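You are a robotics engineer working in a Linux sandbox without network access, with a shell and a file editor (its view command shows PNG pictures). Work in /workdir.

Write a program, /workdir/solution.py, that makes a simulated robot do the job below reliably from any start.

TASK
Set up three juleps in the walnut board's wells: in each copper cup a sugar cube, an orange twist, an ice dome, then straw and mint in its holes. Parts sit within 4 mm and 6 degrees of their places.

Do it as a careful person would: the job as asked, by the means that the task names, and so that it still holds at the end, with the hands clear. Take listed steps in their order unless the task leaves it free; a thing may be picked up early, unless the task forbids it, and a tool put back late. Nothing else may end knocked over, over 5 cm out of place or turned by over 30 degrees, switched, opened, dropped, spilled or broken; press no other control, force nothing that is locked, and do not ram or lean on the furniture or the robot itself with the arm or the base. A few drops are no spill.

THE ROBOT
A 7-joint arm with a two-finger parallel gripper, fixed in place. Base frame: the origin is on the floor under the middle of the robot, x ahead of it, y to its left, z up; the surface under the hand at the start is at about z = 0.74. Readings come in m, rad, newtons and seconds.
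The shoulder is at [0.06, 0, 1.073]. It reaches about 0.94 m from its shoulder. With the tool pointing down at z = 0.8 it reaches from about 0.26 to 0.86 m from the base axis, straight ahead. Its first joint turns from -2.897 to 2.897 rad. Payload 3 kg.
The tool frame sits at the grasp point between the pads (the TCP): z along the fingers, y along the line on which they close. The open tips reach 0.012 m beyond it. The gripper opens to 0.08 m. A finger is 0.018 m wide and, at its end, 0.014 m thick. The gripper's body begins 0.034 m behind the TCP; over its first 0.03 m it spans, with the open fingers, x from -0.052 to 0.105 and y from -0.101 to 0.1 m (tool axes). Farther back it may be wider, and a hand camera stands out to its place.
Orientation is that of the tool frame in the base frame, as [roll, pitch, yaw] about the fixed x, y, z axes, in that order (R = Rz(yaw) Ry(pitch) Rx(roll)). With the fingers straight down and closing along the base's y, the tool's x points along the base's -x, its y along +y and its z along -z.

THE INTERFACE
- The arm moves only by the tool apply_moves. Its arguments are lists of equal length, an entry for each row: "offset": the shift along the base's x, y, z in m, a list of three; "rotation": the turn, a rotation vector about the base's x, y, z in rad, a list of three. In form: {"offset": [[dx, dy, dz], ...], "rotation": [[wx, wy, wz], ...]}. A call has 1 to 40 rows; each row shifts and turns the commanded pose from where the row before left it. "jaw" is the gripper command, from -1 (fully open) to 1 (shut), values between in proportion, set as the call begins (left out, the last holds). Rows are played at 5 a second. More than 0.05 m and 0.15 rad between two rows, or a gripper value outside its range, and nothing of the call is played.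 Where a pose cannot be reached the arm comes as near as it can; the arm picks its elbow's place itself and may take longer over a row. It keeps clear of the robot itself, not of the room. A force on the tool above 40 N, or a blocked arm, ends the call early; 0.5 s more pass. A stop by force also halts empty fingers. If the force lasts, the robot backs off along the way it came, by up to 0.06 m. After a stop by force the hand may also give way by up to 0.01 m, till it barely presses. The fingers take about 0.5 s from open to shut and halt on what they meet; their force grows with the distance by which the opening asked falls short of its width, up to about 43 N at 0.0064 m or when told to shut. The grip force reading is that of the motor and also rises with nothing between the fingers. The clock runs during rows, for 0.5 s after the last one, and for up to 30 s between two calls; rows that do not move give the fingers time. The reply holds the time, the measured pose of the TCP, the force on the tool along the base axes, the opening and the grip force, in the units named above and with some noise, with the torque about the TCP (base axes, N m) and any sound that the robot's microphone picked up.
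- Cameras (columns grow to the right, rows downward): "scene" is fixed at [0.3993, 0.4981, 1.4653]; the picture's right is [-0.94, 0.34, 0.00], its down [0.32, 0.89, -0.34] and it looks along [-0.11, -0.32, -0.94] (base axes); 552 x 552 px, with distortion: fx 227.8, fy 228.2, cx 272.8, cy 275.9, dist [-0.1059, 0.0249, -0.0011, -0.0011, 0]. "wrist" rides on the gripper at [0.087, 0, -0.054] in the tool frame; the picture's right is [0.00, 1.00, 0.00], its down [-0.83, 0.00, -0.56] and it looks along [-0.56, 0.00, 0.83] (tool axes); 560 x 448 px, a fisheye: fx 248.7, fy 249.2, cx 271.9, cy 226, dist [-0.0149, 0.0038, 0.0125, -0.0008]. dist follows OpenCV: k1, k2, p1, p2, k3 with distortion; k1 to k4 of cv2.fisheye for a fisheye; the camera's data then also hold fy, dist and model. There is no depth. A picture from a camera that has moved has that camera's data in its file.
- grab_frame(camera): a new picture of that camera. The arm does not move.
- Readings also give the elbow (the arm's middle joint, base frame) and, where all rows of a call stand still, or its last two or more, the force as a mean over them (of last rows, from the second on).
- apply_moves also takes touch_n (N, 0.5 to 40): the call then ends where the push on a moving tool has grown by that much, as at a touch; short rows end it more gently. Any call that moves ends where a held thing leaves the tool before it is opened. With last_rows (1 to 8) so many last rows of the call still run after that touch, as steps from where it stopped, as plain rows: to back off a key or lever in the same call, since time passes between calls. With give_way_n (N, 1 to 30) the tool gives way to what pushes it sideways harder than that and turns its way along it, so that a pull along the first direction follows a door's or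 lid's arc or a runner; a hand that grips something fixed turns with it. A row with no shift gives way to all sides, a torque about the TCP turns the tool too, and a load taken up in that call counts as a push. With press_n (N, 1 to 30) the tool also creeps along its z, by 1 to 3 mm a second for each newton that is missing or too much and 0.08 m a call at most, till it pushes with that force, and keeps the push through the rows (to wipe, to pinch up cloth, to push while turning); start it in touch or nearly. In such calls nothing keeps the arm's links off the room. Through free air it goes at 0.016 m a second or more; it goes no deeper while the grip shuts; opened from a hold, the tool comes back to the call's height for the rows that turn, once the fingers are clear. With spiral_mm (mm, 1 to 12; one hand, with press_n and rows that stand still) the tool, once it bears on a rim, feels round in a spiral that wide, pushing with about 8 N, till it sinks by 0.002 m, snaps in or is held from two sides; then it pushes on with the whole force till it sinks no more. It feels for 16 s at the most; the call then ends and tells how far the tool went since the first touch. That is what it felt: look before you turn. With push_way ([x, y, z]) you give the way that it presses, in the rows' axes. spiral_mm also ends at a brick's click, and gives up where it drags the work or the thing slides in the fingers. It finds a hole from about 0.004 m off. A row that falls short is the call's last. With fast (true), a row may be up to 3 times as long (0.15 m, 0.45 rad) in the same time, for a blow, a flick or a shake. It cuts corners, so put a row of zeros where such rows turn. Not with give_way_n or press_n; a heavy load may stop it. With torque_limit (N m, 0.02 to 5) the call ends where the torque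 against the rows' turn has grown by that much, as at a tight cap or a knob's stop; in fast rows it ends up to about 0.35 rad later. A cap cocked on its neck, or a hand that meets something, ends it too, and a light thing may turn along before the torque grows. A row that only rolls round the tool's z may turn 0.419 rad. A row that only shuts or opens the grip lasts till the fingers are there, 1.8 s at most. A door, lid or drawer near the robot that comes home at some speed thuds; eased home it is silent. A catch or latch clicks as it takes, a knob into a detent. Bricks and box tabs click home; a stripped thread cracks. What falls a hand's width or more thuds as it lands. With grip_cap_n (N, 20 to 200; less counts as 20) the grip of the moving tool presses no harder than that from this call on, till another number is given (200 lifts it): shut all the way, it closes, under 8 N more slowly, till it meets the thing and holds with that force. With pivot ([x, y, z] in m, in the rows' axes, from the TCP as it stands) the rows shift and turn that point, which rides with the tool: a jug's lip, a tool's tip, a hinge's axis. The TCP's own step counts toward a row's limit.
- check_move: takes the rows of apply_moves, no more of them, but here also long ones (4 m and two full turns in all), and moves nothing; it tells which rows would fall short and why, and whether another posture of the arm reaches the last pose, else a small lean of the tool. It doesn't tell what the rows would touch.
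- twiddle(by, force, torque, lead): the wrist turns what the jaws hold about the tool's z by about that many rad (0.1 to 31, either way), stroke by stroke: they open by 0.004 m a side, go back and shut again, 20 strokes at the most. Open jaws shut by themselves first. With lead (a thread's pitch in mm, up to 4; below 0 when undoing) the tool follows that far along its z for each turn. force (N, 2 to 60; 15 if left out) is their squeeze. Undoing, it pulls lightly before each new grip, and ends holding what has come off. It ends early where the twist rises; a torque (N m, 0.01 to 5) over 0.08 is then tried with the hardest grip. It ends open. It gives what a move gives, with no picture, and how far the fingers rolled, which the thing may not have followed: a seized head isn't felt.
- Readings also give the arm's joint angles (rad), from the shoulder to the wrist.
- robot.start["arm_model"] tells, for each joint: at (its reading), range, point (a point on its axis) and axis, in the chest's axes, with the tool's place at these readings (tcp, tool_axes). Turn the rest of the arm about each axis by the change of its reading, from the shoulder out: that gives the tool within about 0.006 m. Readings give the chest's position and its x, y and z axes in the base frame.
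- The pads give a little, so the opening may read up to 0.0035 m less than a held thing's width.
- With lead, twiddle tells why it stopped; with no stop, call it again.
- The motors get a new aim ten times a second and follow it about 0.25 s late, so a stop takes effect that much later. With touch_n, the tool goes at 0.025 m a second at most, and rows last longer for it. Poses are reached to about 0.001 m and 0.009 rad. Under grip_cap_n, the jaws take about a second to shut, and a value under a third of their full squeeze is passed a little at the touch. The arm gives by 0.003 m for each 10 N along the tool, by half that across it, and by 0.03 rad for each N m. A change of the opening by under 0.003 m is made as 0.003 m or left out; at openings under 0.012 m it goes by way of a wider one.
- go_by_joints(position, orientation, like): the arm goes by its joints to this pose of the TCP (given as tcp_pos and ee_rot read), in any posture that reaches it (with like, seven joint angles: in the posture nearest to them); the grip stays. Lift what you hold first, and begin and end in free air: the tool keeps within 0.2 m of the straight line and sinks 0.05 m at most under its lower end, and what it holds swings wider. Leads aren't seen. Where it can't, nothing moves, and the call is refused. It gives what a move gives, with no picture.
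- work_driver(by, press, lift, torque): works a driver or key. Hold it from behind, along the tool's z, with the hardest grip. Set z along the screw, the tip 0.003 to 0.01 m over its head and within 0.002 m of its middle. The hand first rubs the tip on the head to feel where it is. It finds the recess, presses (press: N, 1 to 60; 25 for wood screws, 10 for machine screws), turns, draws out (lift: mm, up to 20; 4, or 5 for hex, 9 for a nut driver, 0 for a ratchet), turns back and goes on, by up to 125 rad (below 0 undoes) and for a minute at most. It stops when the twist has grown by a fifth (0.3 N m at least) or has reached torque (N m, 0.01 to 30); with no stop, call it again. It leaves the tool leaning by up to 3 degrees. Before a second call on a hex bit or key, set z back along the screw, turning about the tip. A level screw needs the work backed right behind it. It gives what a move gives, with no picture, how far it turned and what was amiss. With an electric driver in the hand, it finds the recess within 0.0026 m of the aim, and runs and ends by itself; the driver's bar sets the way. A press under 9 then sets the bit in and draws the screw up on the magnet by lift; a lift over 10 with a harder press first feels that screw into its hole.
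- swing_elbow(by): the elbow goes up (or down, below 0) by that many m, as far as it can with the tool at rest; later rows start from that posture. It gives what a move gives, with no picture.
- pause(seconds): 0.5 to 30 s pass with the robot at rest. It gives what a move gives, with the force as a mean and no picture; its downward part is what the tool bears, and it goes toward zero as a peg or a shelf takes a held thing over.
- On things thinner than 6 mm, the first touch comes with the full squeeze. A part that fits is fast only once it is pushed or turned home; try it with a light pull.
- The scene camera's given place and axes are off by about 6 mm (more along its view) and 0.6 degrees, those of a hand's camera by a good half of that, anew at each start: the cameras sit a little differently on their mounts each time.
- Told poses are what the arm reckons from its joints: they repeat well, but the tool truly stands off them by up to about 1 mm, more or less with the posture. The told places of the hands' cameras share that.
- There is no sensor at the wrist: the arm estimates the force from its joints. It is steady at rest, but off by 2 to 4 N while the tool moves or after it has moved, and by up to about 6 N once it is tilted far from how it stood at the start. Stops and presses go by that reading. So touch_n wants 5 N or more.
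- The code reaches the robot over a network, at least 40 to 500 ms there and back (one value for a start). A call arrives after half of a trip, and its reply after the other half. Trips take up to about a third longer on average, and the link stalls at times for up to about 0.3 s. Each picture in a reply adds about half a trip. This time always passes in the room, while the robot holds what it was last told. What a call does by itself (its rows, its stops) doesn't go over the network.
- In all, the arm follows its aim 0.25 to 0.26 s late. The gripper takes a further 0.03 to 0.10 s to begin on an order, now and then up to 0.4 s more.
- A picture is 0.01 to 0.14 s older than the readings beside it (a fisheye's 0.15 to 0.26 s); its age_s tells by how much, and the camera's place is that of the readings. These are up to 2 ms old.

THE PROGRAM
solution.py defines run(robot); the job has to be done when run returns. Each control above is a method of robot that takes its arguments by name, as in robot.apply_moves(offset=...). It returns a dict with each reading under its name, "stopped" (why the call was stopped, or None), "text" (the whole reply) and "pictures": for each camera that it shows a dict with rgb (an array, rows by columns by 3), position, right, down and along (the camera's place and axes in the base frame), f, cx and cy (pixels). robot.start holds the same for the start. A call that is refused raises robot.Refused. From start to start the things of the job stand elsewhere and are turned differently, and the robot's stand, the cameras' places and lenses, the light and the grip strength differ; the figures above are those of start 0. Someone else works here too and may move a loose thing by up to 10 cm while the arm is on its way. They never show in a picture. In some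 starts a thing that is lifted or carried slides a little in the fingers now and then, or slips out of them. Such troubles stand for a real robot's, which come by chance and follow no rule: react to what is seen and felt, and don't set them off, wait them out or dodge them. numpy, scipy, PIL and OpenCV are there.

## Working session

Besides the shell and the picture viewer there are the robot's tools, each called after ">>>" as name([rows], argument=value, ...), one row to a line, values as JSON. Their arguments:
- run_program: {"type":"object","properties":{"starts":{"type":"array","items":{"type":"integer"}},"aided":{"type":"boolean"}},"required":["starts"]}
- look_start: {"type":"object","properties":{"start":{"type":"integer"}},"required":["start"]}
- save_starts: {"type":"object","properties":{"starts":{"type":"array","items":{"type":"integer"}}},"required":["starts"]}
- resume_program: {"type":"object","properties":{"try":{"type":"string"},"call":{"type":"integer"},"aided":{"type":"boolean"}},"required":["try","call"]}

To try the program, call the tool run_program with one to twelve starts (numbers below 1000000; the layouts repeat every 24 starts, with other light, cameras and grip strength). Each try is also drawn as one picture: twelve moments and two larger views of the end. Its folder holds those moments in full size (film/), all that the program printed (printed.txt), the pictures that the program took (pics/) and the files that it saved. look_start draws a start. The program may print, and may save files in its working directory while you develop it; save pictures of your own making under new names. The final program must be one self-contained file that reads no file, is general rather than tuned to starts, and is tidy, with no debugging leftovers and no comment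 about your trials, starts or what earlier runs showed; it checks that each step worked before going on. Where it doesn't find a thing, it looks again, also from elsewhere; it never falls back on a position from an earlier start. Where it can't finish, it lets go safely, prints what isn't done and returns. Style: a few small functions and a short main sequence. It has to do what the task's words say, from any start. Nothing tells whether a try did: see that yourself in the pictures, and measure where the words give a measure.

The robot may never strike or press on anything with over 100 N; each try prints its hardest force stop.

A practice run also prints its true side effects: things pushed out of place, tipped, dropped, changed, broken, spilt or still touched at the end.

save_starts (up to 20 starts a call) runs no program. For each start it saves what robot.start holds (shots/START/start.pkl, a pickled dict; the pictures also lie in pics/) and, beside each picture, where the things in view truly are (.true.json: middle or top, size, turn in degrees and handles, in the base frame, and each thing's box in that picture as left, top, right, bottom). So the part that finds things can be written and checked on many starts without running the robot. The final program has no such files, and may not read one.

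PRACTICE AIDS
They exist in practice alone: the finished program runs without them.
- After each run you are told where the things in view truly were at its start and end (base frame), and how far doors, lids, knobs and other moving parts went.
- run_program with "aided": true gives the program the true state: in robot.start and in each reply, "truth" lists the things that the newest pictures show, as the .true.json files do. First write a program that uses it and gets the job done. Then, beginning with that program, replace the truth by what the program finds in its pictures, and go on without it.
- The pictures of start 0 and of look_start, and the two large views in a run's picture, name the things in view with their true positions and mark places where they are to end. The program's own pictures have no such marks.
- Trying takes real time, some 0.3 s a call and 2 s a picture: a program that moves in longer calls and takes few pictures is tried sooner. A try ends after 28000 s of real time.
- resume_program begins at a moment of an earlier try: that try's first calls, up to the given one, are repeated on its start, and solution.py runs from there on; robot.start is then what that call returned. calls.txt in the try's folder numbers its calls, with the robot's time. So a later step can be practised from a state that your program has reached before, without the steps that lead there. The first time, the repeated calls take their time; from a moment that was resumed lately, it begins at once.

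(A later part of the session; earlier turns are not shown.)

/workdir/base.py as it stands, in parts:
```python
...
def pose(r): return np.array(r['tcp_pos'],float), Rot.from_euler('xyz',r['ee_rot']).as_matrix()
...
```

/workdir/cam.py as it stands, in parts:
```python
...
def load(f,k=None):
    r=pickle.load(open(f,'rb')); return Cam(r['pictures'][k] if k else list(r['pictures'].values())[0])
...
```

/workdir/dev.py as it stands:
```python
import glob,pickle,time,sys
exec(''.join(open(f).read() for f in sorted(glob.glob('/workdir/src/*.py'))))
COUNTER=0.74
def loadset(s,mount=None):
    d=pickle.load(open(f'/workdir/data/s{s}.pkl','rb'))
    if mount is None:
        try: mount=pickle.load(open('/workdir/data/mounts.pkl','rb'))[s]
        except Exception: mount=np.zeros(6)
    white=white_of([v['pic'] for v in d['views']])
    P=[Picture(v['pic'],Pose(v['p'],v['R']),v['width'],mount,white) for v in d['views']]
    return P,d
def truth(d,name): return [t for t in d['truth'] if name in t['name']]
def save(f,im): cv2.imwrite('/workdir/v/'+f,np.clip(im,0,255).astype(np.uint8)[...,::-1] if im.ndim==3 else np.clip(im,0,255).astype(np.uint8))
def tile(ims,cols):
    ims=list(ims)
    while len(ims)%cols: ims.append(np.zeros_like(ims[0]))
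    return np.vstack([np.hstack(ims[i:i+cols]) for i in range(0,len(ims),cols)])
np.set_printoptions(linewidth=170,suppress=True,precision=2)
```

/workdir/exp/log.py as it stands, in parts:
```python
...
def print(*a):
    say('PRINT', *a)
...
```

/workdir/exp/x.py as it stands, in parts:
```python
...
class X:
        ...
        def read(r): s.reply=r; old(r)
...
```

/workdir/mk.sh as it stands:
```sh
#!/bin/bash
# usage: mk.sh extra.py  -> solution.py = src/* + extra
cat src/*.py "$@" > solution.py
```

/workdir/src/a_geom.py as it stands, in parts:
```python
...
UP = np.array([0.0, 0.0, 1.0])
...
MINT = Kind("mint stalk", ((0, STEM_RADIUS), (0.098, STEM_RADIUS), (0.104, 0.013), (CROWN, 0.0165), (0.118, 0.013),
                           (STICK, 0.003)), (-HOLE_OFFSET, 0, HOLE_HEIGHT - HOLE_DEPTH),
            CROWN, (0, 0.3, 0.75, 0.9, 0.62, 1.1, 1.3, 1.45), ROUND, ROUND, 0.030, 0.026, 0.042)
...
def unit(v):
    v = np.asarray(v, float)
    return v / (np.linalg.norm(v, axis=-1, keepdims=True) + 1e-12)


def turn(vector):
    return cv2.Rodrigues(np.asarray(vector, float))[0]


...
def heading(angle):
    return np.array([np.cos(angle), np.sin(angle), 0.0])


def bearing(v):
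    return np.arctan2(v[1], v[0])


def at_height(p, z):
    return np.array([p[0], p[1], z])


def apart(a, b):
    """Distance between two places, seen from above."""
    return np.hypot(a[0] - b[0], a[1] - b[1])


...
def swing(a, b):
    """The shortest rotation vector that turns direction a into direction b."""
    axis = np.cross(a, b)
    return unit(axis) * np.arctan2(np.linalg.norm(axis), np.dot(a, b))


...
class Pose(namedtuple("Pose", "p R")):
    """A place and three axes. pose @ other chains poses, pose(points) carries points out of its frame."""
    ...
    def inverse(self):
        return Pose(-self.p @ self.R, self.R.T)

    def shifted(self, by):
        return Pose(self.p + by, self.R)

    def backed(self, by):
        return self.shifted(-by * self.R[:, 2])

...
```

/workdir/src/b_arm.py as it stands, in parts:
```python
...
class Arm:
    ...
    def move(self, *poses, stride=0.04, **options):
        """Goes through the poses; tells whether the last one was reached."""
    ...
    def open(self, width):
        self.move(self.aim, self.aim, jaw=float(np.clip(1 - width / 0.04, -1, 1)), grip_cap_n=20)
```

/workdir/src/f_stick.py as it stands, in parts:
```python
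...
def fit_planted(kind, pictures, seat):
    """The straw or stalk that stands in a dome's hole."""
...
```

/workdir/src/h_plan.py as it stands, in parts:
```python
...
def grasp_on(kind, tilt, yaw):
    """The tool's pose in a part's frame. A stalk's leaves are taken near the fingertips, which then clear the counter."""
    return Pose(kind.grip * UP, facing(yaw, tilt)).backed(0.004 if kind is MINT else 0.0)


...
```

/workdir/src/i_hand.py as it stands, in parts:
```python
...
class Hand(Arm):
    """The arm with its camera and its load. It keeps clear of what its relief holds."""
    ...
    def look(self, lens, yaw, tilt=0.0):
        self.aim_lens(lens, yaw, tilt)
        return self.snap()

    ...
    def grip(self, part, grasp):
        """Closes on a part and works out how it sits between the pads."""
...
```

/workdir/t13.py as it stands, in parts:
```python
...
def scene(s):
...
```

```bash
cd /workdir; cat exp/m2.py exp/m3.py; tail -25 runs/024_start17/printed.txt | cut -c1-220;  tail -25 runs/025_start17/printed.txt | cut -c1-220; tail -25 runs/026_start17/printed.txt | cut -c1-220; cat src/d_cal.py | head -30
```

```text
def run(robot):
    x=X(robot); a=x.a; a.open(0.045); x.over(a.pose,1.1); x.mount=np.array([-0.0009,-0.002,0.0044,-0.0028,-0.0006,-0.0028]); x.white=np.array([238.,209,186])
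    for c,dome,th,cap,yaws in [([0.436,0.128,0.749],[0.561,0.206],0.75,200,(0,0.5,3.1,2.6)),([0.659,-0.162,0.749],[0.56,0.031],0.9,20,(2.6,3.1,0.5))]:
        c=np.array(c); P=x.round(c,x.K.azimuth(c),0.27); M=find(MINT,P,c,0.05)[0]; print(M.foot,M.way,M.quality)
        D=find_domes(x.round(np.array([*dome,0.875]),0,0.2),np.array([*dome,0]),0.02,floor=0.797)
        D=D[0].face(-np.pi/2) if D else Part(DOME,[*dome,0.797],-np.pi/2); print('dome',D.foot,D.yaw,D.quality)
        gs=[Pose(CROWN*UP,facing(y,th)) for y in np.radians(np.arange(0,360,1))]
        g=min(gs,key=lambda g:(M.pose@g).R[2,2]); G=M.pose@g; g=g.backed((0.7435-tips(G)[:,2].min())/-G.R[2,2]); G=M.pose@g
        print('pick',G.p,'lean',x.K.split(G),x.K.solve(G), 'low',G(hand_skin(0.042))[:,2].min(),'crown in hand',g.inverse()(CROWN*UP))
        if x.K.solve(G) is None: continue
        x.over(G.backed(0.05)); a.move(G.backed(0.05)); x.snap(['mint']); a.feel(G); x.log('at'); x.snap(['mint'])
        a.move(a.aim,a.aim,a.aim,a.aim,jaw=1,grip_cap_n=cap); x.log('grip'); x.snap(['mint'])
        a.move(G.shifted(0.12*UP)); x.snap(['mint'])
        seat=D.pose@Pose(np.array(MINT.seat),np.eye(3))
        for y in yaws:
            S=min([seat.spun(s) for s in np.radians(np.arange(0,360,2))],key=lambda S:abs(wrap(bearing((S@g).R[:,2])-y)))
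            Q=S@g
            if x.K.solve(Q.shifted(0.06*UP)) is not None and x.K.solve(Q.shifted(0.03*UP)) is not None: break
        print('put yaw',y,Q.p)
        x.over(Q,1.06); x.log('over'); x.snap(['mint']); print(a.pose.p-a.aim.p,turn_vector(a.pose.R@a.aim.R.T))
        a.move(Q.shifted(0.061*UP)); x.snap(['mint']); a.feel(Q.shifted(0.034*UP)); x.log('in'); x.snap(['mint'])
        a.open(0.044); x.snap(['mint','dome']); a.move(a.aim.backed(0.05)); x.snap(['mint','dome']); x.over(Pose(a.aim.p,facing(x.K.split(a.aim)[1])),1.08)
    x.done()
def run(robot):
    x=X(robot); a=x.a; a.open(0.045); x.over(a.pose,1.1); x.mount=np.array([-0.0009,-0.002,0.0044,-0.0028,-0.0006,-0.0028]); x.white=np.array([238.,209,186])
    hole=np.array([0.5598,0.2187,0.819])
    for k,(cap,dz) in enumerate([(20,0.0),(20,0.0),(20,0.002),(20,-0.001)]):
        P=[x.look(hole+[0,0,0.195]+0.1*heading(y+np.pi),y,0.3) for y in (-0.8,0.5,2.4)]
        t=[t for t in x.T if 'mint' in t['name'] and apart(t['centre'],hole)<0.02]; print('truth',t)
        layers=[leaf(p) for p in P]
        M=[fit_planted(MINT,P,hole),fit_planted(STRAW,P,hole-[0,0.025,0])]; print([(m.foot,m.way,m.quality) for m in M])
        if not M: break
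        M=M[0]; M.pose=Pose(M.foot+M.way*(0.819-M.foot[2]),M.pose.R)
        G=Pose(M.pose((CROWN+0.002)*UP),turn(swing(UP,M.way))@facing(np.pi/2))
        x.over(G.backed(0.04),1.08); a.move(G.backed(0.04)); settle(a,G); x.snap(['mint'])
        a.move(a.aim,a.aim,a.aim,a.aim,jaw=1,grip_cap_n=cap); x.log('grip'); held=a.pose.inverse()@M.pose; x.snap(['mint'])
        a.move(a.aim.backed(0.07)); pic=x.snap(['mint'])
        seen,share,sharp=in_hand(pic,MINT,a.pose@held,CROWN); new=a.pose.inverse()@seen
        print('held',held.p,held.R[:,2],'seen',new.p,new.R[:,2],share,sharp)
        now=a.pose@new; goal=Pose(hole,turn(swing(now.R[:,2],UP))@now.R)@new.inverse()
        settle(a,goal.shifted(0.065*UP)); x.snap(['mint']); a.move(goal.shifted(0.006*UP)); settle(a,goal.shifted(0.003*UP)); a.move(a.aim.shifted((dz-0.003)*UP)); x.log('down'); x.snap(['mint'])
        print('est',(a.pose@new).p,(a.pose@new).R[:,2])
        a.open(0.040); x.snap(['mint']); a.move(a.aim.backed(0.06)); x.snap(['mint']); a.open(0.045); x.over(a.aim,1.08)
    x.done()
   T 9 mint stalk [0.436, 0.129, 0.87] -136.0 83 in hand [ 0.0336 -0.0006  0.039 ]
put yaw 0.5 [0.557  0.2169 0.933 ]
over t 246.0 [0.5574 0.2149 1.0597] F [-2.1, -0.2, 1.8] w 0.0296 22.5  
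   T 10 mint stalk [0.559, 0.216, 1.008] 119.0 1 in hand [0.0336 0.     0.0394]
[ 0.0001 -0.0019 -0.0003] [-0.0024  0.0021  0.0033]
   T 11 mint stalk [0.559, 0.216, 0.942] 119.0 0 in hand [ 0.0334 -0.0002  0.0392]
in t 252.3 [0.5572 0.215  0.9665] F [-1.2, -1.2, 1.7] w 0.0296 22.7  
   T 12 mint stalk [0.559, 0.216, 0.915] 119.0 0 in hand [ 0.0336 -0.0001  0.0393]
   T 13 crushed ice dome [0.56, 0.206, 0.837] -88.0 0 in hand [ 0.0894 -0.0096  0.0937]
   T 13 mint stalk [0.563, 0.222, 0.881] 119.0 8 in hand [0.052  0.0032 0.0684]
   T 14 crushed ice dome [0.56, 0.206, 0.837] -88.0 0 in hand [ 0.0894 -0.0098  0.1442]
   T 14 mint stalk [0.563, 0.222, 0.881] 119.0 8 in hand [0.052  0.003  0.1189]
   T 14 crushed ice dome [0.56, 0.12, 0.837] -90.0 0 in hand [ 0.1188 -0.0857  0.1166]
[ 0.5994 -0.148   0.7418] [ 0.9655 -0.2309  0.1204] 0.9999999999834058
dome [0.5603 0.0312 0.7967] -1.5733580989251406 0.8970190145555715
pick [ 0.7076 -0.1738  0.7584] lean (array([ 0.1279,  0.535 , -0.    ]), np.float64(-0.23470911697958763)) [-0.2575  1.2639 -0.0029  0.7993 -0.0077  1.6288 -0.0226] low 0.7435 crown in hand [0.    0.    0.004]
at t 291.5 [ 0.7151 -0.1733  0.797 ] F [0.7, -0.4, 2.3] w 0.0437 0.1 stopped in row 3: the force on the tool changed by as much as was asked; the commanded pose now lies on the row's line, as far along as the tool got 
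grip t 295.3 [ 0.7154 -0.1732  0.7972] F [-0.2, -0.5, 0.7] w 0.0 2.2  
put yaw 2.6 [0.563  0.0422 0.9312]
over t 301.0 [ 0.7068 -0.1734  1.001 ] F [0.6, -0.4, -0.7] w 0.0 2.2  
[-0.0002  0.     -0.0004] [0. 0. 0.]
in t 311.1 [0.5627 0.0421 0.9635] F [-1.1, -1.6, 1.7] w 0.0 2.0  
   T 28 crushed ice dome [0.56, 0.12, 0.837] -90.0 0 in hand [ 0.0731 -0.0657  0.1118]
   T 28 crushed ice dome [0.56, 0.031, 0.837] -90.0 0 in hand [0.101  0.0112 0.0767]
   T 29 crushed ice dome [0.56, 0.031, 0.837] -90.0 0 in hand [0.1013 0.0117 0.1259]
truth [{'name': 'mint stalk', 'centre': [0.563, 0.222, 0.881], 'size': [0.033, 0.031, 0.124], 'yaw': 119.0, 'tilt': 8, 'foot_top_z': [0.816, 0.945]}]
[]
   T 8 mint stalk [0.56, 0.216, 0.881] 119.0 2 in hand [ 0.002  -0.0008  0.0505]
   T 9 mint stalk [0.56, 0.216, 0.881] 119.0 2 in hand [ 0.0028 -0.0009  0.1103]
truth [{'name': 'mint stalk', 'centre': [0.56, 0.216, 0.881], 'size': [0.033, 0.031, 0.124], 'yaw': 119.0, 'tilt': 2, 'foot_top_z': [0.818, 0.944]}]
[(array([0.559 , 0.2176, 0.819 ]), array([ 0.0136, -0.0321,  0.9994]), np.float64(0.9999999999828267)), (array([0.5587, 0.1954, 0.819 ]), array([ 0.0578, -0.0669,  0.9961]), np.float64(0.9463916022018335))]
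   T 13 mint stalk [0.56, 0.216, 0.881] 119.0 2 in hand [ 0.0002 -0.0001  0.05  ]
grip t 347.6 [0.5609 0.2144 0.931 ] F [-0.5, 0.6, 0.8] w 0.03 18.2  
   T 14 mint stalk [0.56, 0.216, 0.881] 119.0 2 in hand [ 0.0002 -0.0001  0.05  ]
   T 15 mint stalk [0.562, 0.214, 0.951] 119.0 2 in hand [ 0.0001 -0.001   0.0498]
held [ 0.0007 -0.0004  0.1121] [-0.0029  0.0069 -1.    ] seen [-0.0046 -0.0012  0.1119] [ 0.0516  0.0097 -0.9986] 0.9385225751468858 0.58979744
   T 16 mint stalk [0.56, 0.217, 0.946] 120.0 3 in hand [ 0.0001 -0.0006  0.0501]
down t 361.8 [0.5593 0.2195 0.9309] F [0.1, -0.3, 2.1] w 0.0056 21.1  
   T 17 mint stalk [0.559, 0.249, 0.912] 162.0 42 in hand [-0.0306  0.0001  0.0174]
est [0.559  0.2181 0.819 ] [0.0029 0.0014 1.    ]
truth []
[(array([0.5319, 0.1875, 0.819 ]), array([0.2025, 0.4078, 0.8903]), np.float64(0.10190982378121786)), (array([0.5589, 0.1965, 0.819 ]), array([-0.0177, -0.07  ,  0.9974]), np.float64(0.990482657447183))]
grip t 402.3 [0.5545 0.233  0.9187] F [1.0, 0.4, 1.3] w 0.0 10.5  
held [-0.0001 -0.0007  0.1119] [-0.0004  0.0058 -1.    ] seen [-0.0068 -0.0005  0.1117] [ 0.0605  0.0037 -0.9982] 0.0 -0.0
down t 418.0 [0.5593 0.2178 0.9323] F [-0.3, 1.3, 0.2] w 0.0 10.4  
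est [0.5592 0.2178 0.8206] [0.0009 0.0004 1.    ]
truth []
[(array([0.5281, 0.1841, 0.819 ]), array([0.2388, 0.4354, 0.868 ]), np.float64(0.11472529300791263)), (array([0.5589, 0.1967, 0.819 ]), array([-0.0184, -0.0721,  0.9972]), np.float64(0.9999999999786044))]
grip t 453.8 [0.5547 0.2326 0.9165] F [-0.7, -1.4, 1.2] w 0.0 14.1  
held [ 0.0001 -0.0001  0.1121] [-0.0039 -0.001  -1.    ] seen [-0.0067  0.0001  0.1119] [ 0.0576 -0.0028 -0.9983] 0.0 -0.0
down t 474.0 [0.5596 0.2195 0.9303] F [-0.1, -0.3, 2.6] w 0.0 14.6  
est [0.5599 0.2192 0.8184] [-0.0008  0.0034  1.    ]


# ------------------------------------------------------------------ the camera's mount

def matched_pixels(pictures):
    """Pixel pairs that show the same spot in two pictures, as (first, second, pixels, pixels)."""
    sift, features, pairs = cv2.SIFT_create(1500, contrastThreshold=0.015), [], []
    for picture in pictures:
        grid = Grid(picture.on_level(picture.K[:2, 2], COUNTER), 0.42, 0.0012)
        pixels = picture.pixels(grid.points(COUNTER))
        gray = np.uint8(picture.at(picture.rgb.mean(2), pixels))
        mask = cv2.erode(picture.at(picture.free, pixels), np.ones((11, 11)))
        keys, codes = sift.detectAndCompute(gray, mask)
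        spots = grid.place(np.reshape([key.pt for key in keys], (-1, 2)) - 0.25, COUNTER)
        features.append((picture.pixels(spots), codes))
    for i, j in zip(*np.triu_indices(len(pictures), 1)):
        if min(len(features[i][0]), len(features[j][0])) > 10:
            matches = cv2.BFMatcher().knnMatch(features[i][1], features[j][1], 2)
            good = np.array([(a.queryIdx, a.trainIdx) for a, b in matches if a.distance < 0.7 * b.distance])
            if len(good) > 10 and np.linalg.norm(pictures[i].place - pictures[j].place) > 0.05:
                pairs.append((pictures[i], pictures[j], features[i][0][good[:, 0]], features[j][0][good[:, 1]]))
    return pairs


def crossing(place_a, rays_a, place_b, rays_b):
    """Where pairs of rays pass each other, and how far apart, as an angle."""
    normal = np.cross(rays_a, rays_b)
    square = (normal ** 2).sum(-1) + 1e-9
    along_a = (np.cross(place_b - place_a, rays_b) * normal).sum(-1) / square
    along_b = (np.cross(place_b - place_a, rays_a) * normal).sum(-1) / square
```

```bash
cd /workdir; cat > exp/h.py <<'E'

import pickle
np.set_printoptions(linewidth=200,suppress=True,precision=1)
MODEL={'at': [-0.09425, -0.4304, -0.02548, 2.53771, -0.01169, 1.03481, -0.11153], 'range': [[-2.86234, 2.86234], [-1.72788, 1.72788], [-2.86234, 2.86234], [0.10472, 3.03687], [-2.86234, 2.86234], [-0.57596, 3.12414], [-3.64774, 2.07694]], 'point': [[0.06, 0.0, 0.0], [0.06, 0.0, 0.0], [-0.0713, 0.0124, 0.2872], [0.0031, 0.0033, 0.3216], [0.3729, -0.039, 0.1962], [0.3729, -0.039, 0.1962], [0.4603, -0.0487, 0.0891]], 'axis': [[0.0, 0.0, 1.0], [0.094, 0.9956, 0.0], [-0.4154, 0.0392, 0.9088], [0.1171, 0.9931, 0.0107], [0.8541, -0.0952, -0.5113], [0.1112, 0.9938, 0.0006], [-0.0006, 0.0006, -1.0]], 'slides': [False, False, False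, False, False, False, False], 'tcp': [0.4603, -0.0487, -0.0109], 'tool_axes': [[-1.0, -0.0001, 0.0006], [-0.0001, 1.0, 0.0006], [-0.0006, 0.0006, -1.0]]}
def resumed(robot):
    keep=robot.start['ee_rot']; robot.start['arm_model']=MODEL; robot.start['ee_rot']=[3.141,0,-3.141]
    h=Hand(robot); robot.start['ee_rot']=keep; h.read(robot.start); h.aim=h.pose
    return h
def truth_near(robot,name,p):
    T=[t for t in robot.grab_frame(camera='wrist')['truth'] if name in t['name'] and apart(t['centre'],p)<0.03]
    return T[0] if T else None
E
cat > exp/m4.py <<'E'
def run(robot):
    h=resumed(robot); h.open(0.045); h.move(Pose(at_height(h.aim.p,1.05),h.aim.R))
    h.mount=np.array([-0.0009,-0.002,0.0044,-0.0028,-0.0006,-0.0028]); h.white=np.array([238.,209,186])
    seat=Pose(np.array([0.5598,0.2187,0.819]),turn(np.radians(-88)*UP)); S=seat.inverse()
    def tr(tag):
        t=truth_near(robot,'mint',seat.p); print('   ',tag,t and (S(t['centre'])[:2]*1e3,t['tilt'],t['yaw']))
    def see():
        h.open(0.06)
        M=fit_planted(MINT,[h.look(seat.p+0.205*UP-0.1*heading(y),y,0.3) for y in (-0.8,0.75,2.3)],seat.p)
        print('    seen foot',S(M.foot)[:2]*1e3,'mouth',S(M.pose(0.056*UP))[:2]*1e3,'tilt %.1f q %.2f'%(np.degrees(np.arccos(M.way[2])),M.quality)); return M
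    M=see()
    for foot,mouth,dz in TRIALS:
        if M.quality<0.6: break
        print(foot,mouth,dz)
        g=grasp_on(MINT,0,np.pi/2-M.yaw); G=M.pose@g
        h.open(0.042); h.move(Pose(at_height(h.aim.p,1.0),h.aim.R),G.backed(0.06)); h.move(G.backed(0.01)); h.move(G); h.move(G)
        h.grip(M,g)
        f=seat(np.r_[foot,0]*1e-3); way=unit(seat(np.r_[mouth,56]*1e-3)-f); now=h.pose@h.held
        goal=Pose(f,turn(swing(now.R[:,2],way))@now.R)@h.held.inverse()
        h.move(h.aim.shifted(0.003*UP)); h.move(goal.shifted(0.003*UP),stride=0.004); h.move(h.aim)
        h.move(h.aim.shifted(f+dz*1e-3*UP-(h.pose@h.held).p)); h.move(h.aim)
        now=h.pose@h.held; print('    est foot',S(now.p)*1e3,'mouth',S(now(0.056*UP))[:2]*1e3,'w %.1f f %.1f'%(h.width*1e3,h.squeeze)); tr('held')
        h.load=None; h.open(0.042); tr('open'); h.move(h.aim.backed(0.05),stride=0.015); robot.pause(seconds=3); M=see(); tr('end')
TRIALS=[((0,0),(-2.3,0),0),((0,0),(0,2.3),0),((0,0),(0,-2.3),0),((0,0),(2.3,0),0),((-1.2,0),(-2.3,0),0),((0,1.2),(0,2.3),0),((0,-1.2),(0,-2.3),0),((0,0),(0,0),0),((0,0),(0,0),-1),((0,0),(0,0),1)]
E
./mk.sh exp/h.py exp/m4.py
```

```text
(no output)
```

>>> resume_program(try="024_start17", call=196, aided=true)

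```text
start 17: the program ran to its end; ended at 674 s after 292 calls; force stops 0; side effects: jl straw1 broken; jl straw2 broken; picture: runs/035_start17/film.png
truly, at the start (base frame, m): walnut serving board middle [0.56, 0.12, 0.751], turned -90.0 degrees; copper julep cup middle [0.612, 0.33, 0.787], turned -146.0 degrees; white sugar cube middle [0.484, -0.078, 0.751], turned -96.0 degrees; orange twist middle [0.479, -0.124, 0.751], turned -102.0 degrees; crushed ice dome middle [0.68, 0.223, 0.784], turned -90.0 degrees; black paper straw middle [0.776, -0.057, 0.808], turned -85.0 degrees; mint stalk middle [0.436, 0.128, 0.749], turned -136.0 degrees; copper julep cup middle [0.779, 0.131, 0.787], turned -84.0 degrees; white sugar cube middle [0.53, -0.084, 0.751], turned -89.0 degrees; orange twist middle [0.525, -0.129, 0.751], turned -96.0 degrees; crushed ice dome middle [0.68, 0.135, 0.784], turned -90.0 degrees; black paper straw middle [0.78, -0.107, 0.808], turned -85.0 degrees; mint stalk middle [0.788, 0.234, 0.749], turned 28.0 degrees; copper julep cup middle [0.717, 0.347, 0.787], turned 100.0 degrees; white sugar cube middle [0.577, -0.089, 0.751], turned -82.0 degrees; orange twist middle [0.572, -0.135, 0.751], turned -90.0 degrees
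truly, at the end (base frame, m): walnut serving board middle [0.56, 0.12, 0.751], turned -90.0 degrees; copper julep cup middle [0.561, 0.208, 0.799], turned -148.0 degrees; white sugar cube middle [0.484, -0.078, 0.751], turned -96.0 degrees; crushed ice dome middle [0.559, 0.206, 0.837], turned -88.0 degrees; black paper straw middle [0.561, 0.191, 0.881], turned -71.0 degrees; mint stalk middle [0.562, 0.216, 0.881], turned 126.0 degrees; copper julep cup middle [0.561, 0.121, 0.799], turned -84.0 degrees; white sugar cube middle [0.53, -0.084, 0.751], turned -89.0 degrees; crushed ice dome middle [0.56, 0.12, 0.837], turned -90.0 degrees; black paper straw middle [0.561, 0.104, 0.881], turned -76.0 degrees; mint stalk middle [0.788, 0.234, 0.749], turned 28.0 degrees; copper julep cup middle [0.56, 0.031, 0.799], turned 100.0 degrees; crushed ice dome middle [0.561, 0.031, 0.837], turned -90.0 degrees; ice pan middle [0.68, 0.135, 0.745], turned -90.0 degrees; green bitters bottle middle [0.53, 0.435, 0.792], turned -90.0 degrees; orange bitters bottle middle [0.66, 0.435, 0.792], turned -90.0 degrees
2.2
    held (array([-3.3,  1.3]), 2, 118.0)
    open (array([-3.3,  1.3]), 2, 118.0)
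    seen foot [-0.8  0.9] mouth [-2.9  1. ] tilt 2.1 q 1.00
    end (array([-3.3,  1.3]), 2, 118.0)
(0, 0) (0, 2.3) 0
    est foot [ 0.3 -0.2  0.2] mouth [0.3 1.9] w 30.0 f 12.5
    held (array([0.8, 2.2]), 3, 119.0)
    open (array([0.8, 4.2]), 5, 119.0)
    seen foot [-3.  -1.9] mouth [2.2 3.3] tilt 7.5 q 1.00
    end (array([2.8, 4.1]), 7, 119.0)
(0, 0) (0, -2.3) 0
    est foot [ 1.1  0.2 -0. ] mouth [ 1.6 -2.2] w 29.6 f 10.5
    held (array([-0.4, -1.8]), 3, 123.0)
    open (array([-0.4, -1.8]), 3, 123.0)
    seen foot [-0.9  2. ] mouth [-0.9 -1. ] tilt 3.0 q 1.00
    end (array([-0.4, -1.8]), 3, 123.0)
(0, 0) (2.3, 0) 0
    est foot [ 0.1  0.3 -0. ] mouth [2.6 0.1] w 29.2 f 10.9
    held (array([ 2.7, -0.9]), 3, 124.0)
    open (array([2.7, 1.1]), 5, 124.0)
    seen foot [-0.4 -3.1] mouth [2.8 2.1] tilt 6.3 q 1.00
    end (array([2.8, 2.1]), 6, 124.0)
(-1.2, 0) (-2.3, 0) 0
    est foot [-1.2  0.1  0.3] mouth [-1.8 -0.2] w 29.2 f 11.5
    held (array([-4.3, -0.6]), 0, 126.0)
    open (array([-4.2,  2.3]), 3, 126.0)
    seen foot [-4.2 -1.1] mouth [-4.6  4.6] tilt 5.8 q 1.00
    end (array([-5.1,  5.4]), 6, 125.0)
(0, 1.2) (0, 2.3) 0
    est foot [0.1 1.3 0.4] mouth [0.4 2.2] w 29.2 f 10.2
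    held (array([0.8, 2.2]), 2, 126.0)
    open (array([0.8, 3.2]), 5, 125.0)
    seen foot [ 0.7 -2.5] mouth [1.4 3. ] tilt 5.7 q 1.00
    end (array([0.8, 3.2]), 5, 125.0)
(0, -1.2) (0, -2.3) 0
    est foot [ 0.5 -0.3 -0.4] mouth [ 0.9 -1.6] w 29.2 f 10.3
    held (array([-0.4, -1.8]), 2, 126.0)
    open (array([ 1.6, -2.9]), 5, 126.0)
    seen foot [-3.7 -1.5] mouth [ 1.5 -2.5] tilt 5.4 q 0.99
    end (array([ 1.6, -2.9]), 5, 126.0)
(0, 0) (0, 0) 0
    est foot [ 0.6  0.5 -0.4] mouth [1.1 0.4] w 29.2 f 10.2
    held (array([ 0.7, -0.8]), 1, 126.0)
    open (array([1.8, 2.1]), 5, 126.0)
    seen foot [-3.3 -2.9] mouth [1.8 2.5] tilt 7.6 q 1.00
    end (array([1.8, 3.1]), 8, 126.0)
(0, 0) (0, 0) -1
    est foot [ 0.3  0.2 -0.1] mouth [ 0.8 -0.2] w 29.2 f 10.3
    held (array([-0.3,  0.2]), 1, 126.0)
    open (array([2.7, 0.1]), 5, 126.0)
    seen foot [-3.2 -0.2] mouth [ 2.2 -0.2] tilt 5.5 q 0.99
    end (array([2.7, 0.1]), 5, 126.0)
(0, 0) (0, 0) 1
    est foot [-0.2 -0.3  1.2] mouth [ 0.1 -0.8] w 29.2 f 9.9
    held (array([ 0.6, -1.8]), 1, 126.0)
    open (array([1.7, 1.1]), 4, 126.0)
    seen foot [-2.8 -3.4] mouth [2.5 1.7] tilt 7.5 q 1.00
    end (array([2.8, 2.1]), 8, 126.0)
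```

```bash
cd /workdir; head -5 runs/035_start17/printed.txt; cat > t16.py <<'E'
from dev import *
L=pickle.load(open('runs/028_start48/log.pkl','rb'))
for f in L['frames']:
    if f['step'] and f['step'][0]=='mint stalk' and f['call']<1110 and f['tag'] in ('stand_up/frame','put/frame','stand_up','put','stand_up/take','take'):
        T=[t for t in f['truth'] if 'mint' in t['name'] and apart(t['centre'],f['p'])<0.08]
        print(f['call'],f['tag'],'tool x %.0f'%np.degrees(bearing(f['R'][:,0])),T)
E
python3 t16.py; python3 - <<'E'
import json,glob
for s in range(24):
    for f in glob.glob(f'/workdir/shots/{s}/pics/*scene.true.json'):
        T=json.load(open(f)); T=T['things'] if isinstance(T,dict) and 'things' in T else T
        print(s,[(t['tilt'],t['yaw'],t['centre'][2],t.get('foot_top_z')) for t in T if 'mint stalk' in t['name']])
E
```

```text
    seen foot [ 3.5 -2.7] mouth [-1.9  2.9] tilt 8.0 q 1.00
(0, 0) (-2.3, 0) 0
    est foot [0.  0.8 0.1] mouth [-2.1  0.7] w 30.0 f 12.2
    held (array([-3.3,  1.3]), 2, 118.0)
    open (array([-3.3,  1.3]), 2, 118.0)
927 take tool x 143 [{'name': 'mint stalk', 'centre': [0.386, 0.177, 0.749], 'size': [0.033, 0.031, 0.124], 'yaw': 53.0, 'tilt': 83, 'foot_top_z': [0.726, 0.772]}]
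936 put tool x 143 [{'name': 'mint stalk', 'centre': [0.386, 0.177, 0.8], 'size': [0.033, 0.031, 0.124], 'yaw': 54.0, 'tilt': 83, 'foot_top_z': [0.776, 0.823]}]
940 put tool x 14 [{'name': 'mint stalk', 'centre': [0.414, 0.449, 0.951], 'size': [0.033, 0.031, 0.124], 'yaw': -75.0, 'tilt': 0, 'foot_top_z': [0.889, 1.013]}]
949 put tool x 14 [{'name': 'mint stalk', 'centre': [0.413, 0.452, 0.911], 'size': [0.033, 0.031, 0.124], 'yaw': -75.0, 'tilt': 0, 'foot_top_z': [0.849, 0.973]}]
969 stand_up/take tool x 135 [{'name': 'mint stalk', 'centre': [0.412, 0.447, 0.881], 'size': [0.033, 0.031, 0.124], 'yaw': -75.0, 'tilt': 7, 'foot_top_z': [0.817, 0.945]}]
976 stand_up tool x 135 [{'name': 'mint stalk', 'centre': [0.413, 0.447, 0.881], 'size': [0.033, 0.031, 0.124], 'yaw': -75.0, 'tilt': 7, 'foot_top_z': [0.817, 0.945]}]
986 stand_up tool x 135 [{'name': 'mint stalk', 'centre': [0.413, 0.453, 0.882], 'size': [0.033, 0.031, 0.124], 'yaw': -75.0, 'tilt': 0, 'foot_top_z': [0.82, 0.944]}]
1005 stand_up/take tool x 135 [{'name': 'mint stalk', 'centre': [0.417, 0.451, 0.881], 'size': [0.033, 0.031, 0.124], 'yaw': -76.0, 'tilt': 6, 'foot_top_z': [0.817, 0.945]}]
1014 stand_up tool x 135 [{'name': 'mint stalk', 'centre': [0.417, 0.452, 0.881], 'size': [0.033, 0.031, 0.124], 'yaw': -76.0, 'tilt': 7, 'foot_top_z': [0.817, 0.945]}]
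1021 stand_up tool x 135 [{'name': 'mint stalk', 'centre': [0.412, 0.454, 0.882], 'size': [0.033, 0.031, 0.124], 'yaw': -76.0, 'tilt': 0, 'foot_top_z': [0.82, 0.944]}]
1041 stand_up/take tool x 135 [{'name': 'mint stalk', 'centre': [0.413, 0.447, 0.881], 'size': [0.033, 0.031, 0.124], 'yaw': -77.0, 'tilt': 7, 'foot_top_z': [0.817, 0.945]}]
1052 stand_up tool x 135 [{'name': 'mint stalk', 'centre': [0.413, 0.447, 0.881], 'size': [0.033, 0.031, 0.124], 'yaw': -78.0, 'tilt': 7, 'foot_top_z': [0.817, 0.945]}]
1058 stand_up tool x 134 [{'name': 'mint stalk', 'centre': [0.413, 0.453, 0.882], 'size': [0.033, 0.031, 0.124], 'yaw': -78.0, 'tilt': 1, 'foot_top_z': [0.82, 0.944]}]
1077 stand_up/take tool x 135 [{'name': 'mint stalk', 'centre': [0.417, 0.451, 0.881], 'size': [0.033, 0.031, 0.124], 'yaw': -78.0, 'tilt': 5, 'foot_top_z': [0.817, 0.945]}]
1087 stand_up tool x 135 [{'name': 'mint stalk', 'centre': [0.417, 0.451, 0.881], 'size': [0.033, 0.031, 0.124], 'yaw': -79.0, 'tilt': 6, 'foot_top_z': [0.817, 0.945]}]
1097 stand_up tool x 135 [{'name': 'mint stalk', 'centre': [0.413, 0.453, 0.881], 'size': [0.033, 0.031, 0.124], 'yaw': -79.0, 'tilt': 0, 'foot_top_z': [0.819, 0.944]}]
0 [(83, 53.0, 0.749, [0.726, 0.772]), (83, -64.0, 0.749, [0.726, 0.772])]
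1 [(83, -71.0, 0.749, [0.726, 0.772]), (83, -160.0, 0.749, [0.726, 0.772])]
2 [(83, 135.0, 0.749, [0.726, 0.772]), (79, 124.0, 0.753, [0.725, 0.782])]
3 [(83, -104.0, 0.749, [0.726, 0.772]), (83, 0.0, 0.749, [0.726, 0.772])]
4 [(83, 150.0, 0.749, [0.72, 0.779]), (71, -175.0, 0.78, [0.741, 0.82])]
5 [(83, -152.0, 0.749, [0.726, 0.772]), (88, 42.0, 0.754, [0.736, 0.772])]
6 [(83, -3.0, 0.749, [0.726, 0.772]), (17, -89.0, 0.8, [0.734, 0.866])]
7 [(80, -75.0, 0.752, [0.72, 0.784]), (83, -113.0, 0.749, [0.721, 0.777])]
8 [(83, -161.0, 0.749, [0.726, 0.772]), (83, 113.0, 0.749, [0.721, 0.777])]
9 [(83, 48.0, 0.749, [0.726, 0.772]), (83, 164.0, 0.749, [0.726, 0.772])]
10 [(83, -61.0, 0.749, [0.726, 0.772]), (83, -89.0, 0.749, [0.726, 0.772])]
11 [(88, 86.0, 0.754, [0.736, 0.772]), (87, -135.0, 0.753, [0.734, 0.772])]
12 [(83, 40.0, 0.749, [0.726, 0.772]), (83, -123.0, 0.749, [0.726, 0.772])]
13 [(83, 150.0, 0.749, [0.726, 0.772]), (83, -125.0, 0.749, [0.726, 0.772])]
14 [(83, 71.0, 0.749, [0.726, 0.772]), (83, -22.0, 0.749, [0.726, 0.772])]
15 [(83, 178.0, 0.749, [0.726, 0.772]), (83, 3.0, 0.749, [0.726, 0.772])]
16 [(83, -106.0, 0.749, [0.726, 0.772]), (98, -3.0, 0.763, [0.732, 0.793])]
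17 [(83, -136.0, 0.749, [0.726, 0.772]), (83, 28.0, 0.749, [0.726, 0.772])]
18 [(83, 12.0, 0.749, [0.726, 0.772]), (83, -83.0, 0.749, [0.72, 0.779])]
19 [(83, 175.0, 0.749, [0.726, 0.772]), (83, 154.0, 0.749, [0.72, 0.779])]
20 [(83, 10.0, 0.749, [0.726, 0.772]), (83, 81.0, 0.749, [0.726, 0.772])]
21 [(83, 124.0, 0.749, [0.726, 0.772]), (83, -152.0, 0.749, [0.726, 0.772])]
22 [(83, -16.0, 0.749, [0.726, 0.772]), (83, 29.0, 0.749, [0.726, 0.772])]
23 [(83, -153.0, 0.749, [0.726, 0.772]), (93, -103.0, 0.758, [0.739, 0.778])]
```

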